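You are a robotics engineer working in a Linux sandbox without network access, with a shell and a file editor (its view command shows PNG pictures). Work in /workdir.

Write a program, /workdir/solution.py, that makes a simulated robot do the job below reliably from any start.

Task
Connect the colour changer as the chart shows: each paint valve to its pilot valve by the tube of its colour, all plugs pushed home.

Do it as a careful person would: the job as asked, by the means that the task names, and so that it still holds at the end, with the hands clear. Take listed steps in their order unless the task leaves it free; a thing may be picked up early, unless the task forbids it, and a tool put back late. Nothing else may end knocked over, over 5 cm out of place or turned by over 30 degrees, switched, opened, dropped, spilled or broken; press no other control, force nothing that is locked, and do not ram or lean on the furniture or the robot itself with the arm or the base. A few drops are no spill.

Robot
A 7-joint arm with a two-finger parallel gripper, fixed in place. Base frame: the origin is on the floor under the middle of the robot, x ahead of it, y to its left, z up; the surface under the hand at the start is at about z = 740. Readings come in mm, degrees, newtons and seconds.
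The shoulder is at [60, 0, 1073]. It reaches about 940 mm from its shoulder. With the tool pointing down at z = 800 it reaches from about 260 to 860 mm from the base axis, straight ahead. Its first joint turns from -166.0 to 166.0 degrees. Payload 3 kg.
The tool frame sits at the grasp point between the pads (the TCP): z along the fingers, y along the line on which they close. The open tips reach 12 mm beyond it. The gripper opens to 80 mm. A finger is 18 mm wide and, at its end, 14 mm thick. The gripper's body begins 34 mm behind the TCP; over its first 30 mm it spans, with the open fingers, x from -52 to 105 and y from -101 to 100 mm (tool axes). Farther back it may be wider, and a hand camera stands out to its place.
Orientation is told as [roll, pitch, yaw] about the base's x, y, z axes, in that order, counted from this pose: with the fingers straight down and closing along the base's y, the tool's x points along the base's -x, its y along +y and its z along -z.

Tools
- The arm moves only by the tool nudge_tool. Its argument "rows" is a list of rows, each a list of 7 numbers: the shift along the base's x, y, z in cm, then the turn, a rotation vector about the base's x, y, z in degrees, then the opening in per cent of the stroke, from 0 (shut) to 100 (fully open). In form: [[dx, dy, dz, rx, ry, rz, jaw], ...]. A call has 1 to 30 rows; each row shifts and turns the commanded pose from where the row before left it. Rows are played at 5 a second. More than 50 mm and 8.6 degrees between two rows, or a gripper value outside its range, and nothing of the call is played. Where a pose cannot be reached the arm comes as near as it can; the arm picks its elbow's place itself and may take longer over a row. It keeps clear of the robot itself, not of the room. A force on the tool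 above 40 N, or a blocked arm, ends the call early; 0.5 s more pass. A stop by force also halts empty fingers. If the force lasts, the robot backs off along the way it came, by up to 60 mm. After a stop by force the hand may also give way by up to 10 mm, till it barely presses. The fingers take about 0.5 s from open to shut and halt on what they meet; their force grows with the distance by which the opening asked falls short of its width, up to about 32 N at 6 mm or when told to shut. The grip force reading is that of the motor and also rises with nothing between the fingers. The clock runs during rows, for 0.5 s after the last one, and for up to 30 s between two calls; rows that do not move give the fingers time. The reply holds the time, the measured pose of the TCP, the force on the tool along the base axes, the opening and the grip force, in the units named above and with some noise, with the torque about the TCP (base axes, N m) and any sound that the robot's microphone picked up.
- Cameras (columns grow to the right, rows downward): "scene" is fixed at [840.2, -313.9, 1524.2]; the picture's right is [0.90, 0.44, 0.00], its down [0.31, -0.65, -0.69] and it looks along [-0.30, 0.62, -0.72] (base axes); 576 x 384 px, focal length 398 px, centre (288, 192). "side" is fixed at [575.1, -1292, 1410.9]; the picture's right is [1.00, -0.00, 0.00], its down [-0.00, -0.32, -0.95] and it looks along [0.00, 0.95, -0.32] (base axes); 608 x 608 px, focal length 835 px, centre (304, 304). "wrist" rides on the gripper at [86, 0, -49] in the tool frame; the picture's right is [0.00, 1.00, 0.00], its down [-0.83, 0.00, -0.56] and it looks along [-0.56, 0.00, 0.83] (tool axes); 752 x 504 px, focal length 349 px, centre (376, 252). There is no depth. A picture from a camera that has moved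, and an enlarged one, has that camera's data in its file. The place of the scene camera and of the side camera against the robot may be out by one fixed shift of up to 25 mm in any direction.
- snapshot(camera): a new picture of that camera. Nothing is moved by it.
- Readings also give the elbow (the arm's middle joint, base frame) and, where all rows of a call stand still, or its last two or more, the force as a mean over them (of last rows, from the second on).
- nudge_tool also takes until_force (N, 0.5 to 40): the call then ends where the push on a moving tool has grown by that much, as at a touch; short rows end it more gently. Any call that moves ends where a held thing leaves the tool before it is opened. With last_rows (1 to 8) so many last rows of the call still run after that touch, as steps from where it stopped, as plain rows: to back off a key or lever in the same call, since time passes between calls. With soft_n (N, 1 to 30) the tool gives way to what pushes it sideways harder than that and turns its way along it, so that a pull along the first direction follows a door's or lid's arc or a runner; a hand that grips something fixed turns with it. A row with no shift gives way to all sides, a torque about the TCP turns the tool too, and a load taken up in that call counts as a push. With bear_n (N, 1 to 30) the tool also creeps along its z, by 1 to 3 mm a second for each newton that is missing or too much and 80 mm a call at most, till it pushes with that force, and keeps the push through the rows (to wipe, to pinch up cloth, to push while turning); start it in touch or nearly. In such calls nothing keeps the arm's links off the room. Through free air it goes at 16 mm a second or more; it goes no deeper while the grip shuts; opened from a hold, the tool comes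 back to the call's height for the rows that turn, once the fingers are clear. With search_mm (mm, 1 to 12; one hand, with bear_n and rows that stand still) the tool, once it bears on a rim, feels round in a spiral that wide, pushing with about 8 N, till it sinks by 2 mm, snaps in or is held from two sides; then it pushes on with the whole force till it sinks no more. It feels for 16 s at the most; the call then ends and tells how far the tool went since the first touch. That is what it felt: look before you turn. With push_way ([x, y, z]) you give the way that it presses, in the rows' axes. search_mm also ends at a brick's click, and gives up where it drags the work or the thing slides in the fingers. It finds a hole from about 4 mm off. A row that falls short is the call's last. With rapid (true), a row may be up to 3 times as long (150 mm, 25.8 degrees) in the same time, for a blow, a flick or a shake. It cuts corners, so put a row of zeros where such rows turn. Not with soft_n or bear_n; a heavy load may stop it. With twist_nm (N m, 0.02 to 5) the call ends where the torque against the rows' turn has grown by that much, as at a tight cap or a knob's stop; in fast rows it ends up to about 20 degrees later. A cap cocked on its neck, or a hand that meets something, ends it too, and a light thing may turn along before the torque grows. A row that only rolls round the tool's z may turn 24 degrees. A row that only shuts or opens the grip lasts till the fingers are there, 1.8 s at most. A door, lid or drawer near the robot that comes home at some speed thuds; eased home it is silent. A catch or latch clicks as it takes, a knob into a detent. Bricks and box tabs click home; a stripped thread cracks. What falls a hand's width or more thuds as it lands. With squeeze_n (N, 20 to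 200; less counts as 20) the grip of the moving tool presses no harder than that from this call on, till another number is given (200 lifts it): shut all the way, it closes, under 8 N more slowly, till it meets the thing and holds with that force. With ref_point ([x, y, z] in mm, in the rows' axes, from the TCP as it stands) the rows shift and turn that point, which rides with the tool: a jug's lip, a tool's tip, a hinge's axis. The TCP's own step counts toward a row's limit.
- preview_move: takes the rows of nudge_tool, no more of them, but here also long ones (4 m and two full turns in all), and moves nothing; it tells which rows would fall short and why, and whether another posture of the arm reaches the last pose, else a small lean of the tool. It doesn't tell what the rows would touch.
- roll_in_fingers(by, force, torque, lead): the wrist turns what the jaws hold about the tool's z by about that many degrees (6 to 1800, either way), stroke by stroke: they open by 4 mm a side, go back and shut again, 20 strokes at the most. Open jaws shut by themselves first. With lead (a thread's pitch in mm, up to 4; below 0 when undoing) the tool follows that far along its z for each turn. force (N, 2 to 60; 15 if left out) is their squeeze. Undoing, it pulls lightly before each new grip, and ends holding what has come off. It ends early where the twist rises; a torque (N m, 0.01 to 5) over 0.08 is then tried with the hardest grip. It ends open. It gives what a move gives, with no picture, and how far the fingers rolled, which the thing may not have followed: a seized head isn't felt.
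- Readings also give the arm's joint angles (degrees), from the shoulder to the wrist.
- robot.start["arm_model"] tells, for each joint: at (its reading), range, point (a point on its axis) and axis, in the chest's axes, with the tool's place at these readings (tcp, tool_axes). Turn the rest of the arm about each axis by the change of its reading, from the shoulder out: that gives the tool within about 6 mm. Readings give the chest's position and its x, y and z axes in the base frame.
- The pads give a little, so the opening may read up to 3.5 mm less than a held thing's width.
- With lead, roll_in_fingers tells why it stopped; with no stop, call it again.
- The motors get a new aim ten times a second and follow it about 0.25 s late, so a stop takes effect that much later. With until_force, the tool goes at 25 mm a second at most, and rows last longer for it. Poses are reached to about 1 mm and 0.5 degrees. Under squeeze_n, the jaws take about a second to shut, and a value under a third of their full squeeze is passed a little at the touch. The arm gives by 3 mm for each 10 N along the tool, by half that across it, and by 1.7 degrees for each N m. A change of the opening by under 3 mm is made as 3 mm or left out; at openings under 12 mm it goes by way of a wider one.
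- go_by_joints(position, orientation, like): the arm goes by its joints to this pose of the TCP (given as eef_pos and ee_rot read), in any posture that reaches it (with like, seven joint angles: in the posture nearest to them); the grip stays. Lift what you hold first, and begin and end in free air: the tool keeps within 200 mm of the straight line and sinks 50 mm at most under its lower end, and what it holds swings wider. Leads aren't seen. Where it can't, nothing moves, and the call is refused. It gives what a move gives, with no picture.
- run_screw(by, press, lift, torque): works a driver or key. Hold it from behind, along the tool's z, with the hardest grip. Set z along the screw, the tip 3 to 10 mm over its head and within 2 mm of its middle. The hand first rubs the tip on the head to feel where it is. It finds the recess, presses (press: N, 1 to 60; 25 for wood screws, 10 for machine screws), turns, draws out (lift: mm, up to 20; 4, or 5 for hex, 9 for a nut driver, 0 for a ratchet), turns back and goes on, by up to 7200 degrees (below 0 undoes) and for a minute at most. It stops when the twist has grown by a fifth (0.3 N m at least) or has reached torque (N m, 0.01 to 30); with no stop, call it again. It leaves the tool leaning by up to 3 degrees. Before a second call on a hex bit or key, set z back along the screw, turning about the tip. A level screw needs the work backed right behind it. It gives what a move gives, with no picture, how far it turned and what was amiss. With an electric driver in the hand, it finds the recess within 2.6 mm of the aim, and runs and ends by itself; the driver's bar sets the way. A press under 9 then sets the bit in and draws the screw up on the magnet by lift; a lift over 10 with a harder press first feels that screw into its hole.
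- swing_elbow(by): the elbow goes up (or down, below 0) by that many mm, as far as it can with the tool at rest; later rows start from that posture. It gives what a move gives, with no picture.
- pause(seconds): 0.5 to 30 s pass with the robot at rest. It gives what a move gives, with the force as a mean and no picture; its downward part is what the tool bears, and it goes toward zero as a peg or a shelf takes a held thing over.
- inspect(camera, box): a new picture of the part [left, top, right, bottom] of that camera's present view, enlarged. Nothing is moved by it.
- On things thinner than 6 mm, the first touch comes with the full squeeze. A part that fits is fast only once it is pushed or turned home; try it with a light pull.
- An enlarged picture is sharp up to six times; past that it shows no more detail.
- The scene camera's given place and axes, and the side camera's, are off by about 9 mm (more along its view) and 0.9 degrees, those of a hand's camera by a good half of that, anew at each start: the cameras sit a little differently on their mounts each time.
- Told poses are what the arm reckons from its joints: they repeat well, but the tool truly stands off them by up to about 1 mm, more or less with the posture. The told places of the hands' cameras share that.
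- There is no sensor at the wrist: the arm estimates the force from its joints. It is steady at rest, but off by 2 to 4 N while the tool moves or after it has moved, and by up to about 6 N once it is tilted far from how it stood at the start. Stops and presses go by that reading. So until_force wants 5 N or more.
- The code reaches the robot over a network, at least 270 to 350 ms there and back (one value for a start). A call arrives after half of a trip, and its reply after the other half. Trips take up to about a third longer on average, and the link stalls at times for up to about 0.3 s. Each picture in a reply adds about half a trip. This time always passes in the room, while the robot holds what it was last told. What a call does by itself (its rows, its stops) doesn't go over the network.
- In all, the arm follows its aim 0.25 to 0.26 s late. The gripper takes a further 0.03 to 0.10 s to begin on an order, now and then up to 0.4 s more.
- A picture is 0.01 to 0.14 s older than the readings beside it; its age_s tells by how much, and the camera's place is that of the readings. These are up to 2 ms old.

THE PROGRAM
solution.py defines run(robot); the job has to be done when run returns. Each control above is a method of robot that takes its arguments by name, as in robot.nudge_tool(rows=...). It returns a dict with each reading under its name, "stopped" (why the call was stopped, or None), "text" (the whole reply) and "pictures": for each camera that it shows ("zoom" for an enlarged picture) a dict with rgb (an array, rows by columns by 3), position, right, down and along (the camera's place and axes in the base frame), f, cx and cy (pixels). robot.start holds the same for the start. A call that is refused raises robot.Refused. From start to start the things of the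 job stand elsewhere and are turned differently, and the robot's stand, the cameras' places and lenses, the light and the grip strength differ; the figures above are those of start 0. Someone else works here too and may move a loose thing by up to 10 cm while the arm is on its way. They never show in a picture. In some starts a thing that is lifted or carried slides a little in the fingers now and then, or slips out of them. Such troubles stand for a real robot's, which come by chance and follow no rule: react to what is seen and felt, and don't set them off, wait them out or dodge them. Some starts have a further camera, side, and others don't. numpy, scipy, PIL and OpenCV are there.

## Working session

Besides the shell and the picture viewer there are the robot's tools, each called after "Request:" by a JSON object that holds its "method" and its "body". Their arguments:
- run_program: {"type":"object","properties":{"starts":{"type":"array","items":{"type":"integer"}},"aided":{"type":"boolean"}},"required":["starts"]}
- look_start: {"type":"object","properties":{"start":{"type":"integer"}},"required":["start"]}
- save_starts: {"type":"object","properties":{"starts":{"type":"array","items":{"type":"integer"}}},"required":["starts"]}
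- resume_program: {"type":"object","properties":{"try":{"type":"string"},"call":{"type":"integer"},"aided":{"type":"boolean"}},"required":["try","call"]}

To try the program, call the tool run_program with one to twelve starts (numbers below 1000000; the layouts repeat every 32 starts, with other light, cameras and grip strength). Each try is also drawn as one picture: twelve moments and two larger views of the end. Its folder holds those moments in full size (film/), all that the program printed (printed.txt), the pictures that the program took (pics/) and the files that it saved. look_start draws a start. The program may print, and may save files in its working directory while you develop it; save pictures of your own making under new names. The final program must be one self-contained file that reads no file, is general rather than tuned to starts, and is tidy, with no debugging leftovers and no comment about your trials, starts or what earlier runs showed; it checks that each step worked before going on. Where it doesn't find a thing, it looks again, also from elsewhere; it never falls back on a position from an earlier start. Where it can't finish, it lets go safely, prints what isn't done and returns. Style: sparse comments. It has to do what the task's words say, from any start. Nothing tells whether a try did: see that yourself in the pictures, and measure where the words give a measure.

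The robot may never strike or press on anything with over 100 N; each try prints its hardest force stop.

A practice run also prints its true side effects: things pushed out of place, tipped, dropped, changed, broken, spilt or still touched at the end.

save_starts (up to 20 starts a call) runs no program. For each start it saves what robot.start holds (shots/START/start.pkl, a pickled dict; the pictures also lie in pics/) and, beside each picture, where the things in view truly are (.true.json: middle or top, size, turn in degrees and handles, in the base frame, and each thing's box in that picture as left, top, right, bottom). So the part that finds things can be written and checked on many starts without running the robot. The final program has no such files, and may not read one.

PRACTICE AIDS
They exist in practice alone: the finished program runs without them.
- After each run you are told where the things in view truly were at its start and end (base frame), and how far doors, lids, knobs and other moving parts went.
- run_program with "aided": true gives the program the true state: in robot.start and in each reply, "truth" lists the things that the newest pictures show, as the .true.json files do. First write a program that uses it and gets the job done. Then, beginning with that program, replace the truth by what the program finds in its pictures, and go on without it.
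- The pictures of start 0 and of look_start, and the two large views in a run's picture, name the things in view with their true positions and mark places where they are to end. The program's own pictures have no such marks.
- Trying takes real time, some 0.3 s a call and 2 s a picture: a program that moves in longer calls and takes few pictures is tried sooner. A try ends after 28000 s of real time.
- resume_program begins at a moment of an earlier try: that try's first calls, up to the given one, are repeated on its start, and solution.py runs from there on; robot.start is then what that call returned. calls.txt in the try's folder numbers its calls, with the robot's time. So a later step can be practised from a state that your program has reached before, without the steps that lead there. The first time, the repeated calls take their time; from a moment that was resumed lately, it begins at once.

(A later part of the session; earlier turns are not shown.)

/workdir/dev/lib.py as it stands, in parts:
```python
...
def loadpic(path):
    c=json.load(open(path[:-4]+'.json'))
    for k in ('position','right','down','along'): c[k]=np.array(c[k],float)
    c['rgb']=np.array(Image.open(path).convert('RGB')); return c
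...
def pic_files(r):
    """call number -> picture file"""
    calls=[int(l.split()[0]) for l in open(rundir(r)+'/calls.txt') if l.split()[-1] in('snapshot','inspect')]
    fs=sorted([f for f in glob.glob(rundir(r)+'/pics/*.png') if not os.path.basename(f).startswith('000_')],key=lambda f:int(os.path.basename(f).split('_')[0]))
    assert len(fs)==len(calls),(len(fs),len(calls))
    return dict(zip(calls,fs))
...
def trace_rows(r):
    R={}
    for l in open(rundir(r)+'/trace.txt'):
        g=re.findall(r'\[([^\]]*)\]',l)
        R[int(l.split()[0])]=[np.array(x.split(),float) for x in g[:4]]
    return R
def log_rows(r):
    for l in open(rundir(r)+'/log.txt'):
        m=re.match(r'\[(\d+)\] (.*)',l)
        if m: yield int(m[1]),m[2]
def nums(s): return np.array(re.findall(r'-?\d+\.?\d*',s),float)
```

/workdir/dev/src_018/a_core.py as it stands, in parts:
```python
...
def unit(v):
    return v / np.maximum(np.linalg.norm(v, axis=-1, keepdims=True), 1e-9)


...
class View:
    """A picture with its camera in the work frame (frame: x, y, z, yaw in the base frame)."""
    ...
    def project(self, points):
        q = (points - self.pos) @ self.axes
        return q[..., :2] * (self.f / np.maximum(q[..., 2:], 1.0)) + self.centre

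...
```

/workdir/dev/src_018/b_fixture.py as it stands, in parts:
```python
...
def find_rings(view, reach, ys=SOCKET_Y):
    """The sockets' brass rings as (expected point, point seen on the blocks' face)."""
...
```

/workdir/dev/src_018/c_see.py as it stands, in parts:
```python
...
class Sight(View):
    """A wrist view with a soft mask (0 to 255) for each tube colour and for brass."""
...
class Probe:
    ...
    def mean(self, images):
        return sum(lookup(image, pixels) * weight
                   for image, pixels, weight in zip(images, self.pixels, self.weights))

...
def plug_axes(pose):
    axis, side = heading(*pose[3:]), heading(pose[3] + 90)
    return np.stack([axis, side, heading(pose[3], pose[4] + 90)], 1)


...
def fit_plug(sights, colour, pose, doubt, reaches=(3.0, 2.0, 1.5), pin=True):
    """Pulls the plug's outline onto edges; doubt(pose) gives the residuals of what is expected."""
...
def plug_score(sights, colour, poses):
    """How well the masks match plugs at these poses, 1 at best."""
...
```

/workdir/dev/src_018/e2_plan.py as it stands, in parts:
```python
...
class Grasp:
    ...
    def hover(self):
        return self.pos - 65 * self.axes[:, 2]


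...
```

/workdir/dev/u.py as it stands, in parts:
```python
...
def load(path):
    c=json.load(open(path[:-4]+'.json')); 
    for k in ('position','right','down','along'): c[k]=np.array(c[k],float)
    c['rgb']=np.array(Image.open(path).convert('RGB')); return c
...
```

```bash
cd /workdir && cat dev/t27.py; cat dev/devhooks.py; cat dev/stat.sh; ls runs | tail -12; ls runs/018_start37026 | head -20; grep -n -E "cal|UNWIND" runs/018_start37026/printed.txt | head -30
```

```text
from lib import *
np.set_printoptions(precision=2)
for r in sys.argv[1:]:
    P=pic_files(r); cal=[(n,nums(l)) for n,l in log_rows(r) if l.startswith('cal')]
    frame,mount=cal[-1][1][1:5],cal[-1][1][5:11]; S=[]
    for n,_ in cal:
        p=loadpic(P[n]); v=View(p,frame,mount); R=find_rings(v,12); pts,seen=map(np.array,zip(*R)); S.append((p,pts,v.project(seen)))
    f,m,e=adjust(S,frame,mount); print(r,f,m,round(e,2))
    for i,(n,_) in enumerate(cal):
        p,pts,px=S[i]; f2,m2,e2=adjust(S[:i]+S[i+1:],f,m)
        print(n,'age',p.get('age_s'),'res',(View(p,f,m).project(pts)-px).mean(0),'without',f2,m2,round(e2,2),(View(p,f2,m2).project(pts)-px).mean(0))
import pickle, time
np.set_printoptions(precision=1, suppress=True, linewidth=200)
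CALLS = [0]
def LOG(*a):
    with open("log.txt", "a") as f: print(f"[{CALLS[0]}]", *[np.round(x, 2) if isinstance(x, (float, np.floating)) else x for x in a], file=f)
def SAY(*a):
    print(f'[{CALLS[0]}]', *[np.round(x, 2) if isinstance(x, (float, np.floating)) else x for x in a])
STD = ('clock','eef_pos','ee_rot','wrist_force','wrist_torque','grip_width','grip_force','joint angles','elbow','chest position','chest axes',"joints allow a turn about the tool's z of",'mean force')
def TRACE(arm):
    r = arm.reading
    extra = [l for l in r['text'].split('\n') if l.split(':')[0] not in STD]
    with open('trace.txt', 'a') as f:
        print(CALLS[0], r['clock'], arm.pos, np.array(r['ee_rot']) - [0, 0, arm.frame[3]], 'F', arm.force, 'w', arm.width, np.array(r['joint angles']).round(), extra, file=f)
def SAVE(name, obj):
    pickle.dump(obj, open(f'{CALLS[0]:04d}_{name}.pkl', 'wb'))
class Counted:
    def __init__(s, robot): s._r = robot
    def __getattr__(s, k):
        a = getattr(s._r, k)
        if k in ('start', 'Refused'): return a
        def f(**kw):
            CALLS[0] += 1
            return a(**kw)
        return f


#!/bin/bash
for d in /workdir/runs/$1_start*; do echo "$(basename $d) $(tail -1 $d/calls.txt | cut -d' ' -f2)s: $(grep -oE '^\[[0-9]+\] (PICK FAILED|[A-Z]{3,}( [A-Z]{4,})?[0-9]?|NO SNAP|weak)' $d/log.txt | cut -d' ' -f2- | sort | uniq -c | awk '{n=$1;$1="";printf "%s=%s",$0,n}')"; done
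017_start30
017_start4107
018_start30016
018_start31013
018_start32006
018_start33010
018_start34008
018_start35031
018_start36001
018_start37026
018_start38019
018_start39012
0055_survey.pkl
0095_survey.pkl
0141_survey.pkl
0188_survey.pkl
0234_survey.pkl
0275_survey.pkl
0321_survey.pkl
0370_survey.pkl
0400_survey.pkl
0430_survey.pkl
0488_survey.pkl
0538_survey.pkl
0588_survey.pkl
0635_survey.pkl
0681_survey.pkl
0733_survey.pkl
0787_survey.pkl
0834_survey.pkl
0881_survey.pkl
0917_survey.pkl
```

```bash
cd /workdir && grep -E "cal |UNWIND" runs/018_start37026/log.txt | head -14; head -22 runs/018_start37026/trace.txt | cut -c1-220; cd dev && python3 t27.py 018_start37026
```

```text
[2] cal 15 [523.8 458.  739.2  45.4] [ 0.   0.4 -0.3 -0.  -0.1 -0.1] 0.04
[4] cal 10 [525.7 452.6 736.9  44.3] [-0.5 -2.2 -0.4  0.1 -0.9  0.7] 0.09
[6] cal 9 [522.2 453.  736.8  44.2] [ 2.2 -2.9 -1.9  0.3 -0.9  0.7] 0.21
[9] cal 5 [524.5 453.  740.1  44.9] [-0.9  1.5 -2.7  0.5 -0.6  0.3] 0.48
[11] cal 9 [523.8 453.4 740.3  44.7] [ 0.6  1.5 -2.9  0.5 -0.7  0.5] 0.51
[14] cal 7 [524.3 454.2 741.2  44.9] [ 0.5  2.5 -2.8  0.4 -0.6  0.3] 0.53
[15] UNWIND [ 82.2  27.6 -47.2 138.2  15.6   3.5 -15.2] [ 157.2   44.5 -125.   150.4   33.8   39.1  -34.6] [-217.9 -118.6  339.1]
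[19] cal 13 [524.7 453.5 740.6  44.9] [-0.7  1.  -2.6  0.2 -0.5  0.4] 0.69
[27] UNWIND [ 90.4   0.3 -46.  133.1   2.4  11.8  -2.7] [ 68.3 -32.2 -29.3 158.3 -37.7  18.2  25.8] [-198.1    1.5  339.9]
[348] UNWIND [112.1  24.7 -53.6 115.9  25.3  64.3  -0.1] [122.4 -19.1 -56.1 126.4 -11.   76.4  28.5] [-222.   146.8  339.7]
[462] UNWIND [117.2  40.7 -47.8  92.   36.5  74.7  14.3] [136.4 -18.8 -53.5 127.7  -6.6  74.   43.2] [-288.6  275.3  339.2]
[532] UNWIND [ 91.3  -8.1 -47.4 144.7  -7.   58.4   4.8] [ 89.   -9.1 -42.8 122.2  -5.6  81.9   4.2] [-199.4   -0.5  340.1]
[584] UNWIND [ 71.4  20.6 -47.5 117.4   2.9  78.7 -24.5] [ 74.5   3.3 -48.1 112.3  -7.9  95.9 -17.7] [-231.  -162.7  340.7]
[682] UNWIND [ 52.1  18.6 -47.4 121.6   2.4  59.4 -41.8] [ 56.7 -12.9 -46.1 124.9 -19.1  80.1 -26.3] [-313.2 -292.7  339.5]
1 2.3 [-130.    -0.4  220.2] [  0.  -11.9   0.2] F [-0.1  0.1  1.1] w 79.9 [ 50.   1.  -6. 140.   0.  28.  -0.] []
3 4.8 [-100.2   -0.1  140.2] [ -0.1 -20.   -0. ] F [ 1.5 -0.2 -1.5] w 79.9 [ 48.  15.  -3. 140.   6.   5.  -6.] []
5 7.7 [-120.   230.2  109.9] [  0.  -20.1 -30.1] F [-0.7 -0.4 -1. ] w 79.9 [110.  30. -39. 129.   1.  17.  61.] []
7 9.3 [-118.2  227.6  139.8] [  0.  -20.  -29.9] F [ 1.3 -1.3 -1.4] w 79.9 [113.  26. -42. 130.  -1.  21.  62.] []
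8 11.5 [-89.6 200.4 130.2] [19.8 -8.1  0.2] F [2.8 0.4 0.1] w 79.9 [ 56.  22.   8. 125.  37.  23. -16.] []
10 14.2 [-80.2  20.1  99.7] [ -0.1 -24.9   0. ] F [ 0.8  0.6 -0.4] w 79.9 [ 52.  24.   0. 136.  30.  -6. -24.] []
12 15.8 [-80.2  19.9 139.5] [  0.1 -25.1   0.1] F [ 1.6  0.6 -1.1] w 79.9 [ 60.  18.  -9. 138.  28.  -1. -21.] []
13 17.7 [-109.7 -150.1  129.9] [-19.8 -17.8  -0. ] F [-0.4 -0.4 -1.3] w 79.9 [ 82.  28. -47. 138.  16.   4. -15.] []
15 20.3 [-217.9 -118.6  339.1] [-19.5 -18.   -0. ] F [1.3 1.1 0.2] w 79.9 [ 157.   44. -125.  150.   34.   39.  -35.] []
16 25.6 [-217.7 -119.2  339.8] [  0.    0.  -16.1] F [ 0.3  0.7 -1.3] w 79.9 [ 25. -17.   3. 136.   1.  61.  -1.] []
17 27.0 [-217.7 -118.9  339.7] [  0.    0.  -16.1] F [ 0.2  0.6 -1.3] w 79.9 [ 25. -17.   3. 136.   1.  61.  -1.] []
18 29.4 [-130.  -179.3  109.6] [  0.1 -22.   27.9] F [-0.4  0.5 -0.1] w 79.9 [ 18.  20.   8. 133.  47.  19. -91.] []
20 31.0 [-129.5 -178.6  140.4] [  0.1 -22.   27.8] F [ 0.7  0.6 -1.3] w 79.9 [ 19.  15.   6. 134.  43.  22. -87.] []
21 32.8 [ -99.9 -234.4  150.8] [  0.2 -21.9  -0.2] F [0.8 1.  1. ] w 79.9 [ 26.  19.  -3. 128.  37.  15. -56.] []
23 36.8 [-99.5 235.4 150.1] [  0.2 -21.9  -0.2] F [ 0.5 -0.6 -1.1] w 79.9 [103.  22. -33. 131.  10.  10.  20.] []
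25 39.9 [-39.   -0.5 325.9] [  0.  -35.    0.1] F [-0.1  1.5 -0.6] w 79.9 [ 90.   0. -46. 133.   2.  12.  -3.] []
27 42.4 [-198.1    1.5  339.9] [  0.2 -35.2   0.1] F [-1.3 -0.6  0.3] w 79.9 [ 68. -32. -29. 158. -38.  18.  26.] []
28 44.4 [-199.2    1.7  340.4] [ 0.1  0.  -0.7] F [ 1.1  0.8 -2.3] w 79.9 [ 42. -17.   2. 136.   1.  61.  -1.] []
29 46.0 [-199.1    1.6  340.4] [ 0.1  0.  -0.8] F [ 1.1  0.9 -2.4] w 79.9 [ 42. -17.   2. 136.   1.  61.  -1.] []
30 49.2 [ -75.5 -361.2  209.6] [-2.6 24.9 -0.1] F [-0.2 -0.9 -2.4] w 79.9 [ 23.  46. -10.  67.  -8.  88. -29.] []
32 51.4 [-132.3 -263.6  198.2] [-0.1 12.6  0. ] F [ 0.1  2.5 -1.3] w 79.9 [ 27.  21.  -9. 109.  -3.  62. -25.] []
34 53.6 [ -62.6 -157.7  205.9] [-0.2 27.9  0.1] F [-1.6  0.4 -2.1] w 79.9 [ 35.  35.  -5.  84.  -4.  88. -13.] []
018_start37026 [524.77 453.52 740.68  44.9 ] [-0.82  0.97 -2.61  0.17 -0.51  0.36] 0.69
2 age 0.028 res [-0.7  -0.24] without [524.76 453.16 740.76  44.91] [-1.42  0.6  -2.57  0.07 -0.41  0.39] 0.68 [-1.09 -0.54]
4 age 0.037 res [-0.03  0.05] without [524.78 453.53 740.68  44.9 ] [-0.77  0.96 -2.62  0.17 -0.52  0.35] 0.75 [-0.03  0.07]
6 age 0.051 res [-0.1  -1.07] without [524.41 453.73 740.3   44.98] [-0.33  0.21 -2.55  0.05 -0.52  0.33] 0.64 [-0.38 -1.59]
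9 age 0.043 res [0.46 1.08] without [525.09 453.22 740.8   44.8 ] [-1.15  0.85 -2.65  0.14 -0.54  0.41] 0.66 [0.64 1.8 ]
11 age 0.035 res [0.42 0.2 ] without [525.03 453.26 740.64  44.98] [-1.6   0.69 -2.61  0.13 -0.45  0.28] 0.7 [0.72 0.34]
14 age 0.048 res [ 0.43 -1.05] without [525.1  452.92 739.62  44.81] [-1.55  0.11 -2.11  0.17 -0.51  0.41] 0.64 [ 1.05 -1.68]
19 age 0.042 res [-0.12  1.15] without [524.57 454.12 741.34  44.96] [ 0.09  2.58 -2.82  0.43 -0.58  0.31] 0.53 [-0.14  1.89]
```

```bash
cd /workdir && grep -E "PICK|hover|down|shut|DRAG|LIFT|held|MISS" runs/018_start37026/log.txt | cut -c1-200 | head -90
```

```text
[55] LIFT yellow [-98.8 154.7   4.5   0.6   0.7] to [-280.  420.   70.] [-281.5  137.    13. ] 72.6 0.0 True cost 4.68 0.17
[58] hover tube 1.0 1.57
[60] down [-0.1 -0.3 -0.4] [-2.7 -0.1  2.9]
[62] shut 2.7
[95] PICK green [-83.5  14.    4.6  -2.8   0.6] to 17.0 [-88.9  14.3  15.7] -2.79 25.0 False cost 0.01 0.01
[98] hover [ 4.  -0.3 -0.4 -0.3  0.3] -0.09 0.94 0.51
[100] down [ 0.4 -0.4  0.2] [ 0.1  0.3 -0.9]
[101] shut 11.6
[105] held ring 0.49 [0.  0.5 0.1] front 0.98 [13.   0.9 -0. ] rear 0.37 [-13.    0.7  -0.5]
[141] PICK green [-53.8  79.7   4.4  15.    1.2] to 218.0 [-59.1  78.3  15.7] 14.96 25.0 False cost 0.04 0.04
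[144] hover [ 2.1  0.9 -0.1 -0.2 -0.1] 0.34 0.91 0.51
[146] down [-0.7  0.6  0.4] [1.6 0.8 0.6]
[147] shut 11.6
[151] held ring 0.5 [0.  0.7 0.7] front 1.12 [13.   1.1 -0.1] rear 0.34 [-13.    1.   -0.6]
[188] PICK orange [-106.2  221.5    4.6   -7.3    0.9] to 85.0 [-111.7  222.2   15.7] -7.32 25.0 False cost 0.07 0.07
[191] hover [ 3.7 -0.2  0.  -0.2 -1. ] 0.31 0.72 0.5
[193] down [ 0.3 -0.4  0.5] [ 1.4 -0.1  2.5]
[194] shut 11.6
[198] held ring 0.48 [0. 1. 0.] front 0.88 [13.   1.1 -0.2] rear 0.04 [-13.    0.3  -0.7]
[234] LIFT red [-175.2  173.2    4.7  -23.9   -3.6] to [-280.  120.  150.] [-329.1  246.2   13. ] 9.62 0.0 True cost 8.22 0.01
[237] hover tube 1.0 0.83
[239] down [ 0.2 -0.3 -0.8] [-1.5  0.2  1.3]
[241] shut 2.7
[275] PICK orange [-80.6 268.6   4.4  56.7  -1. ] to 184.0 [-83.9 264.2  15.7] 46.69 25.0 False cost 0.29 0.29
[278] hover [-0.2  2.6  0.2 -0.4  0.1] 1.98 0.72 0.56
[280] down [-0.2 -0.3  0.2] [-0.2 -0.4  0. ]
[281] shut 11.6
[285] held ring 0.52 [0.  0.7 0.3] front 1.11 [13.   1.2 -1.2] rear 0.06 [-13.    1.2  -2.1]
[321] PICK red [-174.3  288.8    4.4   66.4    0.4] to 119.0 [-176.5  283.8   15.7] 66.43 25.0 False cost 0.28 0.28
[324] hover [-1.4  1.5 -0.6 -0.1 -0.1] 1.88 0.99 0.59
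[326] down [ 0.   0.2 -0. ] [-0.4  0.6  0.3]
[327] shut 11.6
[331] held ring 0.48 [0.  0.  0.6] front 1.12 [13.   0.9 -0.8] rear 0.12 [-13.    0.6  -1.3]
[370] PICK red [-270.1  280.3    3.4  112.2   -0.7] to 252.0 [-268.4  275.1   15.7] 102.15 25.0 False cost 0.8 0.8
[373] hover [-4.1  2.  -0.1 -0.4  1.1] 3.58 0.96 0.13
[373] PICK FAILED
[400] PICK red [-270.3  280.     3.   112.4   -2.8] to 252.0 [-268.2  274.9   15.7] 112.45 25.0 False cost 1.67 1.67
[403] hover [-4.8  2.8 -0.  -1.1  3.1] 3.38 0.94 0.0
[403] PICK FAILED
[430] PICK red [-270.2  280.3    3.4  112.3   -0.6] to 252.0 [-268.8  275.    15.7] 92.26 25.0 False cost 2.46 2.46
[433] hover [-3.4  2.9 -0.2 -0.3  1.4] 3.25 0.98 0.29
[435] down [ 1.   0.5 -0. ] [-0.   0.7  0. ]
[436] shut 11.6
[440] held ring 0.37 [0.  0.8 1.5] front 1.05 [13.   1.4 -2.4] rear 0.08 [-13.    1.5  -2.6]
[488] PICK purple [-130.3 -181.5    4.     2.7    1.1] to -184.0 [-135.8 -181.8   15.7] 2.7 25.0 False cost 0.03 0.03
[491] hover [ 1.5 -0.4 -0.3 -0.1  0. ] -0.5 0.9 0.53
[493] down [-0.1 -0.3 -0.1] [2.4 0.3 0.8]
[494] shut 11.6
[498] held ring 0.51 [ 0.  -0.2 -0.1] front 1.11 [13.   0.9 -0.7] rear 0.3 [-13.    0.7  -1.4]
[538] PICK blue [-56.3 -44.9   4.3  15.1   1. ] to -17.0 [-61.6 -46.3  15.7] 15.1 25.0 False cost 0.04 0.04
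[541] hover [ 0.2 -0.3 -0.3 -0.1 -0. ] -0.35 0.93 0.56
[543] down [ 0.4  0.5 -0.4] [0.6 0.6 0.4]
[544] shut 11.6
[548] held ring 0.48 [ 0.  -0.3 -0.4] front 1.1 [13.   1.2 -0.9] rear 0.19 [-13.    0.8  -1.6]
[588] PICK blue [-41.3 -91.9   4.7  -8.6   0.6] to -252.0 [-46.7 -91.1  15.7] -8.61 25.0 False cost 0.01 0.01
[591] hover [ 2.2 -1.1 -0.1 -0.2  0.6] -0.71 0.94 0.48
[593] down [-0.1  0.6  0.4] [-0.1 -0.6  1.4]
[594] shut 11.6
[598] held ring 0.43 [ 0.   0.5 -1.1] front 1.13 [13.   0.7  0.1] rear 0.3 [-13.    0.8  -0.4]
[635] PICK purple [-111.2 -109.1    4.    53.7    0.9] to -51.0 [-114.5 -113.5   15.7] 53.68 25.0 False cost 0.4 0.4
[638] hover [-1.1  1.7 -0.6 -0.4 -0.3] 1.92 0.9 0.51
[640] down [-0.2  0.3  0.1] [ 1.6  2.2 -0.7]
[641] shut 11.6
[645] held ring 0.48 [ 0.  -0.1 -0.5] front 0.97 [13.   1.3 -2.3] rear 0.29 [-13.    0.8  -2.4]
[681] PICK white [-165.2 -229.9    3.6    6.1    1.6] to -85.0 [-170.7 -230.5   15.7] 6.06 25.0 False cost 0.05 0.05
[687] hover [ 1.8 -0.   0.2 -0.1 -1.6] -0.2 0.86 0.61
[689] down [-0.2 -0.4  0.2] [-0.6  0.1  0.3]
[690] shut 11.6
[694] held ring 0.47 [ 0.  -0.2 -0.5] front 1.08 [13.   1.2 -1.8] rear 0.07 [-13.    0.1  -1.8]
[733] PICK white [-154.6 -281.5    4.1  -75.3    0.1] to -286.0 [-156.  -276.2   15.7] -75.25 25.0 False cost 0.38 0.38
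[736] hover [ 0.8 -4.7  1.   0.1 -0.1] -0.45 0.94 0.33
[738] down [0.4 0.5 0.3] [-0.6  0.7 -0.8]
[739] shut 11.6
[743] held ring 0.0 [0. 0. 0.] front 0.56 [13.   1.6  2.8] rear 0.16 [-13.    0.7  -1.2]
[747] MISS
[787] PICK brown [ -11.6 -341.8    6.2    9.6   -0.5] to -119.0 [ -17.  -342.7   15.7] 9.57 25.0 False cost 0.01 0.01
[790] hover [ 3.2  0.5 -2.1  0.1 -0.3] -0.02 0.7 0.5
[792] down [ 0.2 -0.5  0.3] [-0.2  2.1  0.6]
[793] shut 11.6
[797] held ring 0.52 [ 0.  -0.1 -0.5] front 0.69 [13.   1.1 -2.5] rear 0.44 [-13.    0.9  -1.7]
[834] PICK brown [ -47.7 -339.6    5.9  -50.1   -1.8] to -218.0 [ -51.8 -336.3   15.7] -20.13 25.0 False cost 1.28 1.28
[837] hover [ 0.2 -2.  -0.1  0.8  0.5] -1.77 0.66 0.55
[839] down [-0.2  0.6  0.1] [ 0.1 -0.1  1.1]
[840] shut 11.6
[844] held ring 0.5 [ 0.   0.  -0.6] front 1.11 [13.   1.2 -1.1] rear 0.55 [-13.    0.9  -0.9]
[881] PICK yellow [-109.3  338.2    3.9  -19.4   -0.4] to 51.0 [-114.5  340.    15.7] -19.41 25.0 False cost 0.07 0.07
[884] hover [ 3.4 -1.5  0.2 -0.2  0.1] -0.28 0.72 0.75
[886] down [ 0.1 -0.1 -0. ] [ 0.6  2.1 -0.1]
[887] shut 11.6
[891] held ring 0.48 [0.  1.3 0.1] front 1.12 [13.   1.1 -0. ] rear 0.05 [-13.    0.4  -0.5]
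```

```bash
cd /workdir/dev && cat lib.py | head -50; cat > t28.py <<'EOF'
from lib import *
np.set_printoptions(precision=3, suppress=True, linewidth=200)
def sightings(r):
    P=pic_files(r); cal=[(n,nums(l)) for n,l in log_rows(r) if l.startswith('cal')]
    frame,mount=cal[-1][1][1:5],cal[-1][1][5:11]; S=[]
    for n,_ in cal:
        p=loadpic(P[n]); v=View(p,frame,mount); R=find_rings(v,12); pts,seen=map(np.array,zip(*R)); S.append((p,pts,v.project(seen)))
    return S,frame,mount
for r in sys.argv[1:]:
    S,frame,mount=sightings(r)
    print(r, 'f', S[0][0]['f'], S[0][0]['rgb'].shape)
    for name,mask in (('base',[]),('f',[0]),('k1',[1]),('c',[2,3]),('tilt',[4,5]),('scale',[6]),('all',[0,1,2,3,4,5,6])):
        def mis(x):
            e=np.zeros(7); e[mask]=x[10:]
            out=[]
            for p,pts,px in S:
                v=View(p,x[:4],x[4:10])
                pp=(pts*[1,1+e[6],1])@Rotation.from_rotvec([e[4],e[5],0],degrees=True).as_matrix().T
                q=(v.project(pp)-v.centre)/v.f
                q=q*(1+e[0])*(1+e[1]*(q**2).sum(1,keepdims=True))
                out.append((q*v.f+v.centre+e[2:4]-px).ravel())
            return np.concatenate(out+[x[4:7]/8,x[7:10]/0.8,[(x[2]-740)/10], x[10:]*1e-2])
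        fit=least_squares(mis,np.r_[frame,mount,np.zeros(len(mask))])
        n=sum(2*len(s[1]) for s in S)
        print('  ',name,round(np.sqrt(np.mean(fit.fun[:n]**2)),3),fit.x)
EOF
python3 t28.py 018_start37026 018_start30016 018_start32006; grep -iE "manifold|block|changer|valve" ../runs/018_start37026/*.txt | head -5
```

```text
import pickle,time,glob,json,sys,os
from PIL import Image
for _f in sorted(glob.glob('/workdir/src/*.py')):
    exec(compile(open(_f).read(),_f,'exec'))
np.set_printoptions(precision=1, suppress=True, linewidth=200)
def LOG(*a): print(*[np.round(x, 2) if isinstance(x, (float, np.floating)) else x for x in a])
def SAVE(*a): pass
def ticks(im,k,a0,b0,sa,sb,every=10):
    im=np.ascontiguousarray(im.clip(0,255).astype(np.uint8)); e=int(every*k)
    for i in range(0,im.shape[1],e): cv2.putText(im,str(int(a0+sa*i/k)),(i,12),0,0.35,(255,0,255))
    for i in range(0,im.shape[0],e): cv2.putText(im,str(int(b0+sb*i/k)),(2,i+4),0,0.35,(255,0,255))
    im[::e,::5]=(0,255,255); im[::5,::e]=(0,255,255)
    return im
def tile(ims,cols,out='/workdir/pics/a.png'):
    h=max(i.shape[0] for i in ims);w=max(i.shape[1] for i in ims)
    M=np.zeros((h*((len(ims)+cols-1)//cols),w*cols,3),np.uint8)
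    for n,i in enumerate(ims):
        if i.ndim==2:i=np.dstack([i]*3)
        M[n//cols*h:n//cols*h+i.shape[0],n%cols*w:n%cols*w+i.shape[1]]=i.clip(0,255)
    Image.fromarray(M).save(out)
def vray(v,uv): return unit(v.axes@np.r_[(np.array(uv)-v.centre)/v.f,1])
def vtri(obs):
    A=np.zeros((3,3));b=np.zeros(3)
    for v,P in obs:
        d=unit(np.array(P)-v.pos) if len(P)==3 else vray(v,P);M=np.eye(3)-np.outer(d,d);A+=M;b+=M@v.pos
    return np.linalg.solve(A,b)
RGB={'red':(255,0,0),'orange':(255,140,0),'yellow':(220,220,0),'green':(0,200,0),'blue':(0,80,255),'purple':(170,0,255),'white':(0,255,255),'brown':(120,60,20)}
def overlay(v,plugs,k=1.0):
    im=cv2.resize(v.rgb,None,fx=k,fy=k,interpolation=cv2.INTER_CUBIC)
    for p in plugs:
        for q in (v.project(p.tube)+.5)*k-.5 if len(p.tube) else []: cv2.circle(im,(int(q[0]*16),int(q[1]*16)),16,(0,0,0),-1,cv2.LINE_AA,4)
        if v.shows(p.pos):
            pts=plug_outline(v,p.pose)[0]
            for q in (v.project(pts@plug_axes(p.pose).T+p.pos)+.5)*k-.5: cv2.circle(im,(int(q[0]*16),int(q[1]*16)),12 if v.f<500 else 40,(255,0,255),-1,cv2.LINE_AA,4)
    return im
def topview(plugs,k=1.6,y0=480,extra=None,labels=True):
    im=np.full((int(380*k),int(2*y0*k),3),235,np.uint8)
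    P=lambda p:(int((y0-p[1])*k),int((50-p[0])*k))
    cv2.rectangle(im,P([50,307]),P([0,-307]),(90,90,90),-1)
    for y in SOCKET_Y: cv2.circle(im,P([3,y]),3,(255,200,0),-1)
    segs=[]
    for p in plugs:
        for a,b in zip(p.tube,p.tube[1:]): segs.append((a[2],a,b,RGB[p.colour],4.4))
        segs+= [(p.pos[2],*p.along(np.array([-22,25.])),(190,160,60),5),(p.pos[2]+.1,*p.along(np.array([-8,8.])),RGB[p.colour],13)]
    for z,a,b,c,w in sorted(segs,key=lambda s:s[0]): cv2.line(im,P(a),P(b),c,int(w*k))
    for p in plugs:
        for q in p.tube[5::7] if labels else []: cv2.putText(im,str(int(round(q[2]))),P(q),0,0.35,(0,0,0))
    if extra: extra(im,P)
    return im
SOCK={c:(PAINT_Y[i],PILOT_Y[n-1]) for i,(c,n) in enumerate(zip(COLOURS,(2,4,1,3,7,5,8,6)))}
018_start37026 f 348.8 (504, 752, 3)
   base 0.691 [524.835 453.421 740.581  44.923  -0.988   0.734  -2.559   0.137  -0.501   0.35 ]
   f 0.665 [524.676 453.217 741.031  44.909  -0.912   1.375  -1.375   0.241  -0.527   0.362  -0.007]
   k1 0.667 [524.836 453.234 740.619  44.941  -1.041   0.979  -2.084   0.197  -0.52    0.344  -0.005]
   c 0.639 [524.281 453.85  740.509  44.898   0.886   0.819  -2.464   0.032  -0.354   0.343   2.928   0.916]
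   tilt 0.681 [525.305 452.856 740.562  44.896  -1.654   0.686  -2.593   0.139  -0.524   0.284  -0.093   0.024]
   scale 0.69 [524.765 453.347 740.315  44.923  -0.989   0.421  -2.562   0.132  -0.501   0.349   0.   ]
   all 0.599 [523.252 454.019 739.626  44.915   2.112  -0.108  -1.372   0.257  -0.304   0.406  -0.006  -0.002   3.799  -0.151   0.089  -0.069   0.002]
018_start30016 f 348.8 (504, 752, 3)
   base 0.128 [700.32  345.484 740.138  44.945  -9.831   1.702   1.41    0.393  -0.075   0.254]
   f 0.128 [700.326 345.487 740.13   44.945  -9.834   1.69    1.383   0.39   -0.075   0.254   0.   ]
   k1 0.128 [700.322 345.491 740.134  44.944  -9.826   1.69    1.391   0.39   -0.076   0.254   0.   ]
   c 0.117 [700.349 345.359 740.079  44.949 -10.101   1.753   1.488   0.279  -0.096   0.255  -0.395   0.903]
   tilt 0.124 [700.139 345.667 740.137  44.953  -9.591   1.699   1.426   0.39   -0.069   0.277   0.032   0.008]
   scale 0.124 [700.182 345.313 739.603  44.948  -9.863   1.068   1.392   0.382  -0.073   0.251   0.001]
   all 0.112 [699.858 345.545 739.562  44.959  -9.468   1.125   1.515   0.26   -0.061   0.286  -0.      0.001   0.074   0.941   0.047   0.002   0.001]
018_start32006 f 348.8 (504, 752, 3)
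   base 0.135 [558.738 346.987 739.792  44.934  -0.215   1.265   6.403   0.27   -0.164  -0.33 ]
   f 0.133 [558.726 346.976 739.829  44.933  -0.203   1.317   6.522   0.278  -0.166  -0.329  -0.001]
   k1 0.135 [558.74  346.984 739.793  44.934  -0.217   1.268   6.41    0.271  -0.164  -0.33   -0.   ]
   c 0.133 [558.705 347.028 739.8    44.932  -0.071   1.272   6.398   0.272  -0.149  -0.331   0.25   -0.013]
   tilt 0.133 [558.601 347.121 739.788  44.939  -0.039   1.269   6.404   0.271  -0.159  -0.314   0.022   0.001]
   scale 0.131 [558.627 346.799 739.232  44.941  -0.284   0.604   6.412   0.257  -0.158  -0.335   0.001]
   all 0.115 [558.228 347.354 739.003  44.951   0.628   0.326   6.452   0.302  -0.1    -0.296  -0.001   0.      0.77   -0.326   0.059  -0.286   0.001]
```

```bash
cd /workdir && for d in runs/01[1-8]_start*; do [ -f $d/log.txt ] && echo "$(basename $d) $(grep -E '\] cal ' $d/log.txt | tail -1 | cut -d' ' -f4-)"; done; python3 - <<'EOF'
import pickle,glob
f=sorted(glob.glob('/workdir/shots/*/start.pkl'))[0]
d=pickle.load(open(f,'rb'))
print(d['arm_model'])
EOF
```

```text
011_start33 [663.4 381.6 739.2  45.1] [-0.5 -0.9  2.6  0.4 -0.   0.3] 0.15
011_start34 [523.2 452.1 739.9  45. ] [-4.1  2.8 -6.1  0.1  0.3 -0.4] 0.14
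011_start35 [594.  381.2 739.8  45. ] [-1.2 -3.   0.2  0.4  0.1  0.6] 0.17
011_start36 [629.3 416.8 739.7  45. ] [-5.3 -1.5  1.8  0.1  0.3  0.3] 0.15
011_start39 [630.2 274.6 740.   44.9] [ 0.   2.  -3.4  0.5 -0.7 -0.2] 0.16
011_start63 [ 791.4 -149.8  741.1   -0. ] [ 0.6 -1.2 -2.2  0.3  0.8  0.2] 0.4
012_start10259 [628.6 346.5 739.9  45. ] [2.  1.4 5.7 0.4 0.5 0.5] 0.17
012_start1032 [594.1 381.9 740.1  45. ] [ 2.1 -4.6 -1.6  0.2 -0.6  0.1] 0.14
012_start11284 [628.8 417.8 739.3  45. ] [ 3.   2.7  0.5 -0.3 -0.3 -0.4] 0.13
012_start12309 [594.2 451.7 740.5  45. ] [ 1.2 -0.4  3.1 -0.3  0.4 -0.3] 0.23
012_start2057 [594.7 452.5 740.2  45. ] [ 2.  -3.9 -9.2 -0.6 -0.1  0. ] 0.22
012_start3082 [558.1 417.6 740.   45.1] [-2.5  1.7 -0.4 -0.3 -0.1  0.3] 0.22
012_start4107 [664.7 454.2 740.9  45. ] [ 3.4 -1.5  4.4 -0.3 -0.1 -0.3] 0.22
012_start5133 [523.9 382.9 740.9  44.9] [ 3.   0.3 -0.1  0.3 -0.5  0.3] 0.23
012_start6158 [558.4 416.9 739.3  45. ] [-1.   2.2 -6.   0.6  0.1 -0. ] 0.16
012_start7183 [558.2 486.4 738.9  44.9] [-4.1 -1.7 10.  -0.1  0.3  0.2] 0.24
012_start8208 [629.  417.  740.2  45. ] [ 6.1 -1.4 -3.1  0.2 -0.3  0.7] 0.17
012_start9233 [557.1 345.4 738.   45. ] [ 2.9 -2.2  2.7  0.   0.2 -0.6] 0.2
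013_start16008 [594.3 381.9 739.5  44.9] [ 3.2  1.4 -8.9 -0.4 -0.3  0.5] 0.19
013_start17197 [522.6 381.7 739.9  45.1] [ 2.6  4.3 -0.7  0.6  0.2  0.5] 0.19
013_start18382 [558.  416.8 739.1  45. ] [-5.1 -5.4  0.8  0.6  0.1  0.3] 0.18
013_start19568 [630.2 417.2 741.3  44.9] [ 1.2  4.   4.7  0.  -0.1  0.3] 0.2
013_start20755 [629.4 346.6 740.4  45. ] [ 1.9 -2.1 -1.5 -0.3  0.1 -0.4] 0.12
013_start21942 [558.5 346.3 740.5  45. ] [-1.3  1.4 -4.5  0.7  0.2 -0. ] 0.13
013_start23127 [629.2 487.5 739.8  45. ] [ 5.1  1.7  3.9 -0.2 -0.1 -0.1] 0.16
013_start24312 [663.7 381.2 739.7  45. ] [-2.   5.1 -3.6  0.1  0.1  0.3] 0.21
013_start25498 [593.7 382.6 740.   45.1] [ 2.6 -7.7 -1.5 -0.3  0.3  0.2] 0.2
014_start11284 [628.8 417.7 739.7  45. ] [ 3.1  3.1  0.2 -0.3 -0.3 -0.4] 0.15
014_start23127 [629.2 487.5 739.8  45. ] [ 5.   1.8  3.9 -0.1 -0.1 -0.1] 0.13
014_start24312 [664.  381.3 739.8  45. ] [-2.2  5.4 -3.4  0.1  0.1  0.3] 0.22
014_start4107 [664.7 454.2 740.8  45. ] [ 3.3 -1.7  4.4 -0.3 -0.1 -0.3] 0.22
015_start11284 [629.  417.7 739.7  45. ] [ 2.8  3.1  0.2 -0.3 -0.3 -0.3] 0.14
015_start23127 [629.2 487.6 739.8  45.1] [ 5.1  2.2  3.9 -0.1 -0.1 -0.1] 0.13
015_start24312 [664.  381.3 740.   45.1] [-2.4  5.6 -3.5  0.1  0.2  0.3] 0.21
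015_start27 [558.8 487.8 739.8  45. ] [-1.1 -3.4 -3.5  0.5 -0.4  0.5] 0.16
015_start28 [699.8 346.6 740.   44.9] [ 1.3 -4.2  2.4  0.1  0.2 -0.1] 0.25
015_start4107 [664.8 454.3 740.8  45. ] [ 3.5 -1.5  4.6 -0.3 -0.1 -0.2] 0.19
016_start11284 [629.  417.8 739.6  45. ] [ 2.8  3.2  0.3 -0.3 -0.3 -0.4] 0.15
016_start24312 [664.  381.3 740.   45.1] [-2.4  5.6 -3.5  0.1  0.2  0.3] 0.2
016_start28 [699.7 346.5 740.2  44.9] [ 1.1 -4.2  2.2  0.1  0.2 -0.1] 0.21
016_start29 [558.6 346.1 739.7  45. ] [ 0.3  1.2  1.2 -0.4  0.1  0.4] 0.28
017_start11284 [628.9 417.7 739.7  45. ] [ 2.9  3.1  0.2 -0.3 -0.3 -0.4] 0.11
017_start23127 [629.1 487.5 739.6  45. ] [ 5.1  2.   3.9 -0.1 -0.1 -0.1] 0.1
017_start24312 [663.7 381.1 739.9  45.1] [-2.3  5.4 -3.7  0.1  0.1  0.3] 0.18
017_start25 [700.8 347.1 740.8  45. ] [ 5.6  4.2 -6.4  0.1  0.3  0.4] 0.31
017_start27 [559.  487.7 739.5  45. ] [-1.4 -3.5 -3.3  0.5 -0.4  0.5] 0.15
017_start28 [700.2 346.2 740.1  45. ] [ 0.3 -4.6  2.5  0.   0.3 -0.1] 0.24
017_start29 [558.7 346.  739.3  45. ] [ 0.3  0.6  1.4 -0.5  0.1  0.4] 0.15
017_start30 [664.  380.7 740.1  44.9] [ 5.9 -0.1 -0.2  0.7 -0.1 -0.5] 0.21
017_start4107 [664.6 454.2 740.7  45. ] [ 3.5 -1.7  4.5 -0.3 -0.1 -0.3] 0.21
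018_start30016 [700.3 345.5 740.1  44.9] [-9.9  1.7  1.4  0.4 -0.1  0.3] 0.13
018_start31013 [522.3 451.3 739.3  45. ] [-0.6 -3.2  8.5  0.2 -0.3 -0.3] 0.16
018_start32006 [558.7 347.  739.8  44.9] [-0.2  1.3  6.4  0.3 -0.2 -0.3] 0.14
018_start33010 [665.1 452.7 739.8  45. ] [-5.6  0.2  4.   0.3 -0.1 -0.3] 0.12
018_start34008 [664.5 381.3 740.2  44.9] [-0.6  3.6  2.  -0.2 -0.  -0.4] 0.17
018_start35031 [628.4 487.8 739.6  45. ] [-5.9  3.7 -7.8  0.1 -0.2  0.3] 0.17
018_start36001 [664.  381.4 739.5  44.9] [ 2.7 -0.4  3.9  0.1 -0.4  0.9] 0.13
018_start37026 [524.7 453.5 740.6  44.9] [-0.7  1.  -2.6  0.2 -0.5  0.4] 0.69
018_start38019 [593.8 381.  738.9  45.1] [ 2.9  3.3 -3.9  0.  -0.   0. ] 0.13
018_start39012 [628.8 417.5 739.6  45. ] [ 9.1  0.  -5.8  0.2 -0.3 -0.6] 0.2
{'at': [73.39, -5.5, 1.04, 125.18, 0.1, 60.26, 74.34], 'range': [[-164.0, 164.0], [-99.0, 99.0], [-164.0, 164.0], [6.0, 174.0], [-164.0, 164.0], [-33.0, 179.0], [-209.0, 119.0]], 'point': [[60.0, 0.0, 0.0], [60.0, 0.0, 0.0], [51.3, -29.0, 314.5], [73.4, 50.1, 322.5], [174.1, 410.7, 204.0], [174.1, 410.7, 204.0], [197.9, 495.6, 97.1]], 'axis': [[0.0, 0.0, 1.0], [-0.9582, 0.2859, 0.0], [-0.0274, -0.0919, 0.9954], [-0.9633, 0.2686, -0.0017], [0.2342, 0.8367, -0.4951], [-0.963, 0.2694, -0.0002], [0.0005, 0.0011, -1.0]], 'slides': [False, False, False, False, False, False, False], 'tcp': [197.9, 495.7, -2.9], 'tool_axes': [[-1.0, -0.0005, -0.0005], [-0.0005, 1.0, 0.0011], [0.0005, 0.0011, -1.0]]}
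```

Request:
{"method": "save_starts", "body": {"starts": [37026,9233]}}

```text
shots/37026: start.pkl, pics/000_scene.true.json, pics/000_wrist.true.json, pics/000_side.true.json
shots/9233: start.pkl, pics/000_scene.true.json, pics/000_wrist.true.json, pics/000_side.true.json
```

```bash
cd /workdir/dev && cat > t29.py <<'EOF'
from lib import *
import re
np.set_printoptions(precision=3, suppress=True, linewidth=200)
M=pickle.load(open('/workdir/shots/37026/start.pkl','rb'))
print({k:M[k] for k in ('chest position','chest axes')})
M=M['arm_model']
def fk(q):
    R=np.eye(3);t=np.zeros(3);out=[]
    for a,p,ax,qq in zip(M['at'],M['point'],M['axis'],q):
        p=np.array(p);ax=unit(np.array(ax))
        out.append((R@p+t+[0,0,1073],R@ax))
        r=Rotation.from_rotvec(ax*(qq-a),degrees=True).as_matrix()
        t=R@(p-r@p)+t;R=R@r
    return out
def sightings(r):
    P=pic_files(r); cal=[(n,nums(l)) for n,l in log_rows(r) if l.startswith('cal')]
    T={int(l.split()[0]):np.array(re.findall(r'\[([^\]]*)\]',l)[3].replace('.',' ').split(),float) for l in open(f'/workdir/runs/{r}/trace.txt').readlines()[:30]}
    frame,mount=cal[-1][1][1:5],cal[-1][1][5:11]; S=[]
    for n,_ in cal:
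        p=loadpic(P[n]); v=View(p,frame,mount); R=find_rings(v,12); pts,seen=map(np.array,zip(*R)); S.append((p,pts,v.project(seen),fk(T[n-1])))
    return S,frame,mount
for r in sys.argv[1:]:
    S,frame,mount=sightings(r)
    def mis(x):
        out=[]
        for p,pts,px,J in S:
            w=sum(np.radians(d)*ax for d,(pt,ax) in zip(x[10:],J))
            dp=sum(np.radians(d)*np.cross(ax,p['position']-pt) for d,(pt,ax) in zip(x[10:],J))
            Rm=Rotation.from_rotvec(w).as_matrix()
            q=dict(p,position=p['position']+dp,**{k:Rm@p[k] for k in ('right','down','along')})
            out.append((View(q,x[:4],x[4:10]).project(pts)-px).ravel())
        return np.concatenate(out+[x[4:7]/8,x[7:10]/0.8,[(x[2]-740)/10], x[10:]/0.5])
    fit=least_squares(mis,np.r_[frame,mount,np.zeros(7)])
    n=sum(2*len(s[1]) for s in S)
    print(r,round(np.sqrt(np.mean(fit.fun[:n]**2)),3),fit.x)
    if r.endswith('37026'):
        for p,pts,px,J in S:
            print(np.round((View(p,frame,mount).project(pts)-px).T,1))
EOF
python3 t29.py 018_start37026 018_start30016 012_start9233 011_start63 017_start25; cat ../shots/37026/pics/000_wrist.true.json | head -c 900
```

```text
{'chest position': [-0.1, -0.0, 1073.0], 'chest axes': [[1.0, 0.0, 0.0], [0.0, 1.0, 0.0], [0.0, 0.0, 1.0]]}
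018_start37026 0.118 [521.923 453.152 739.922  45.193  -2.43    0.294  -3.782   0.289  -0.34    0.267   0.     -0.017   0.182  -0.013  -0.131   0.185   0.122]
[[-0.7 -0.8 -0.8 -1.  -0.9 -1.  -1.  -1.2 -0.3 -0.4 -0.6 -1.2 -1.1 -1.2 -1.2]
 [-0.5 -0.5 -0.3 -0.4 -0.2 -0.1 -0.2  0.  -0.8 -0.6 -0.6  0.1  0.2  0.3  0.3]]
[[-0.2 -0.3 -0.4 -0.4 -0.5 -0.4 -0.3 -0.2  0.   0.2]
 [-0.  -0.   0.   0.   0.   0.   0.   0.  -0.   0.1]]
[[-0.2 -0.2 -0.1  0.2  0.1 -0.8 -0.6 -0.5 -0.4]
 [-1.  -0.9 -0.9 -0.6 -0.6 -1.5 -1.4 -1.3 -1.2]]
[[0.6 0.3 0.2 0.1 0.1]
 [1.2 1.  1.  1.1 1.1]]
[[-0.1 -0.2 -0.2 -0.   0.2  0.4  0.7  1.   0.2]
 [ 0.5  0.3  0.3  0.1  0.  -0.1 -0.3 -0.3  0.7]]
[[ 0.4  0.3  0.3  0.2  0.3  0.3  0.4  0.4]
 [-1.  -1.  -1.  -1.1 -1.2 -1.2 -1.2 -1.2]]
[[-0.5 -0.6 -0.7 -0.7 -0.8  0.6  0.4  0.3  0.2 -0.6 -0.4 -0.1  0.5]
 [ 1.1  1.1  1.   1.1  1.   1.3  1.2  1.2  1.3  1.   1.1  1.2  1.2]]
018_start30016 0.086 [700.281 344.912 740.691  44.896  -9.478   1.538   1.25    0.351  -0.112   0.245  -0.001  -0.053  -0.064   0.019   0.046   0.054  -0.052]
012_start9233 0.101 [558.305 346.706 739.306  45.045   2.946  -1.059   2.857   0.033   0.162  -0.427  -0.      0.029   0.005  -0.121  -0.011   0.041  -0.151]
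011_start63 0.164 [ 789.152 -151.644  740.034   -0.117   -0.137   -2.427   -2.729    0.187    0.854    0.222    0.001   -0.019   -0.132    0.08    -0.086    0.066    0.091]
017_start25 0.116 [700.834 345.111 739.997  44.908   5.267   3.636  -6.677   0.053   0.381   0.266   0.002   0.025  -0.107   0.053   0.025  -0.015   0.154]
{"time_s": 0.0, "things": [{"name": "red tube", "centre": [134.0, 389.0, 742.0], "corners": [[214.0, 433.0, 746.0], [180.0, 468.0, 748.0], [71.0, 358.0, 735.0], [101.0, 328.0, 737.0]], "top_z": 748.0}, {"name": "red plug", "centre": [196.0, 484.0, 747.0], "size": [13.0, 13.0, 47.0], "yaw": -47.0, "tilt": 88, "foot_top_z": [739.0, 754.0]}, {"name": "red plug", "centre": [230.0, 449.0, 746.0], "size": [13.0, 13.0, 47.0], "yaw": -46.0, "tilt": 90, "foot_top_z": [739.0, 754.0]}, {"name": "orange tube", "centre": [191.0, 487.0, 743.0], "corners": [[247.0, 559.0, 746.0], [126.0, 463.0, 742.0], [151.0, 429.0, 742.0], [276.0, 521.0, 746.0]], "top_z": 746.0, "box": [458, 0, 476, 25]}, {"name": "orange plug", "centre": [265.0, 573.0, 746.0], "size": [13.0, 13.0, 47.0], "yaw": -52.0, "tilt": 90, "foot_top_z": [740.0, 753.0], "box": [520, 0, 547, 35]}, {"name": "orange plug", "centre": [294.0, 535.0
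```

```bash
cd /workdir/dev && sed -n 50,90p lib.py; cat > t30.py <<'EOF'
from lib import *
np.set_printoptions(precision=2, suppress=True, linewidth=200)
rows=[]
for d in sorted(glob.glob('/workdir/runs/01[78]_start*')):
    r=os.path.basename(d); P=pic_files(r); L=list(log_rows(r))
    sv=sorted(glob.glob(d+'/*_survey.pkl')); frame,mount=pickle.load(open(sv[0],'rb'))[:2]
    last=None
    for k,(n,l) in enumerate(L):
        if l.split()[0] in('PICK','LIFT','DRAG') and 'FAILED' not in l: last=(l.split()[1],nums(l)[:5])
        if l.startswith('hover') and 'tube' not in l:
            c,pose=last; s=Sight(loadpic(P[n]),frame,mount)
            p2,sup=fit_plug([s],c,pose,lambda q:(q-pose)*[0.3,0.3,1,0.1,0.5])
            sh=(p2[:3]-pose[:3])@plug_axes(pose)
            rows.append((r,n,c,*sh,p2[3]-pose[3],sup,plug_score([s]*2,c,pose),plug_score([s]*2,c,p2),'FAILED' in L[k+1][1]))
pickle.dump(rows,open('/tmp/hover.pkl','wb'))
A=np.array([r[3:] for r in rows],float)
print(len(A)); print(np.percentile(A,[0,1,5,50,95,99,100],axis=0))
for r in rows:
    if r[-1] or r[-2]<0.4 or r[-3]<0.3: print(r[:3],np.array(r[3:],float))
EOF
time python3 t30.py
```

```text
SOCK={c:(PAINT_Y[i],PILOT_Y[n-1]) for i,(c,n) in enumerate(zip(COLOURS,(2,4,1,3,7,5,8,6)))}
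def loadpic(path):
    c=json.load(open(path[:-4]+'.json'))
    for k in ('position','right','down','along'): c[k]=np.array(c[k],float)
    c['rgb']=np.array(Image.open(path).convert('RGB')); return c
def load_survey(f):
    frame,mount,L=pickle.load(open(f,'rb'));plugs=[]
    for c,pose,tube,sock,score,*u in L:
        p=Plug(c,pose);p.tube=tube;p.socket=sock;p.score=score;p.under=u[0] if u else set();plugs.append(p)
    for p in plugs: p.mate=next((q for q in plugs if q.colour==p.colour and q is not p),None)
    return frame,mount,plugs
def rundir(r): return glob.glob(f'/workdir/runs/*{r}')[0]
def survey_pics(r,call,n=7):
    fs=sorted(glob.glob(rundir(r)+'/pics/*_wrist.png'),key=lambda f:int(os.path.basename(f).split('_')[0]))
    return [loadpic(f) for f in [f for f in fs if int(os.path.basename(f).split('_')[0])<=call][-n:]]
def TRACE(*a): pass
def fake_arm(r,frame):
    s=int(r.split('start')[1])%32
    class R: start=pickle.load(open(f'/workdir/shots/{s}/start.pkl','rb'))
    a=Arm(R);a.frame=frame;return a
def pic_files(r):
    """call number -> picture file"""
    calls=[int(l.split()[0]) for l in open(rundir(r)+'/calls.txt') if l.split()[-1] in('snapshot','inspect')]
    fs=sorted([f for f in glob.glob(rundir(r)+'/pics/*.png') if not os.path.basename(f).startswith('000_')],key=lambda f:int(os.path.basename(f).split('_')[0]))
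    assert len(fs)==len(calls),(len(fs),len(calls))
    return dict(zip(calls,fs))
def survey_pics(r,call,n=8):
    return [loadpic(f) for c,f in [(c,f) for c,f in pic_files(r).items() if c<=call][-n:]]
import re
def trace_rows(r):
    R={}
    for l in open(rundir(r)+'/trace.txt'):
        g=re.findall(r'\[([^\]]*)\]',l)
        R[int(l.split()[0])]=[np.array(x.split(),float) for x in g[:4]]
    return R
def log_rows(r):
    for l in open(rundir(r)+'/log.txt'):
        m=re.match(r'\[(\d+)\] (.*)',l)
        if m: yield int(m[1]),m[2]
def nums(s): return np.array(re.findall(r'-?\d+\.?\d*',s),float)
321
[[-0.67 -3.4  -5.73 -1.17  0.57  0.    0.41  0.  ]
 [-0.14 -1.69 -3.72 -0.88  0.6   0.34  0.47  0.  ]
 [ 0.19 -1.12 -2.96 -0.45  0.65  0.51  0.54  0.  ]
 [ 1.47 -0.07 -0.52  0.05  0.89  0.63  0.66  0.  ]
 [ 5.48  0.62  0.09  0.62  0.98  0.95  0.93  0.  ]
 [ 7.02  1.98  0.44  1.13  0.99  0.99  0.97  0.  ]
 [12.36  3.37  1.01  2.16  1.    1.    0.99  1.  ]]
('018_start37026', 373, 'red') [ 3.36  3.08 -0.07 -0.45  0.96  0.13  0.6   1.  ]
('018_start37026', 403, 'red') [ 4.5   3.37  0.2  -1.11  0.94  0.    0.65  1.  ]
('018_start37026', 433, 'red') [ 3.95  1.99 -0.16 -0.27  0.98  0.3   0.49  0.  ]
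real	0m32.363s
user	0m31.872s
sys	0m0.316s
```

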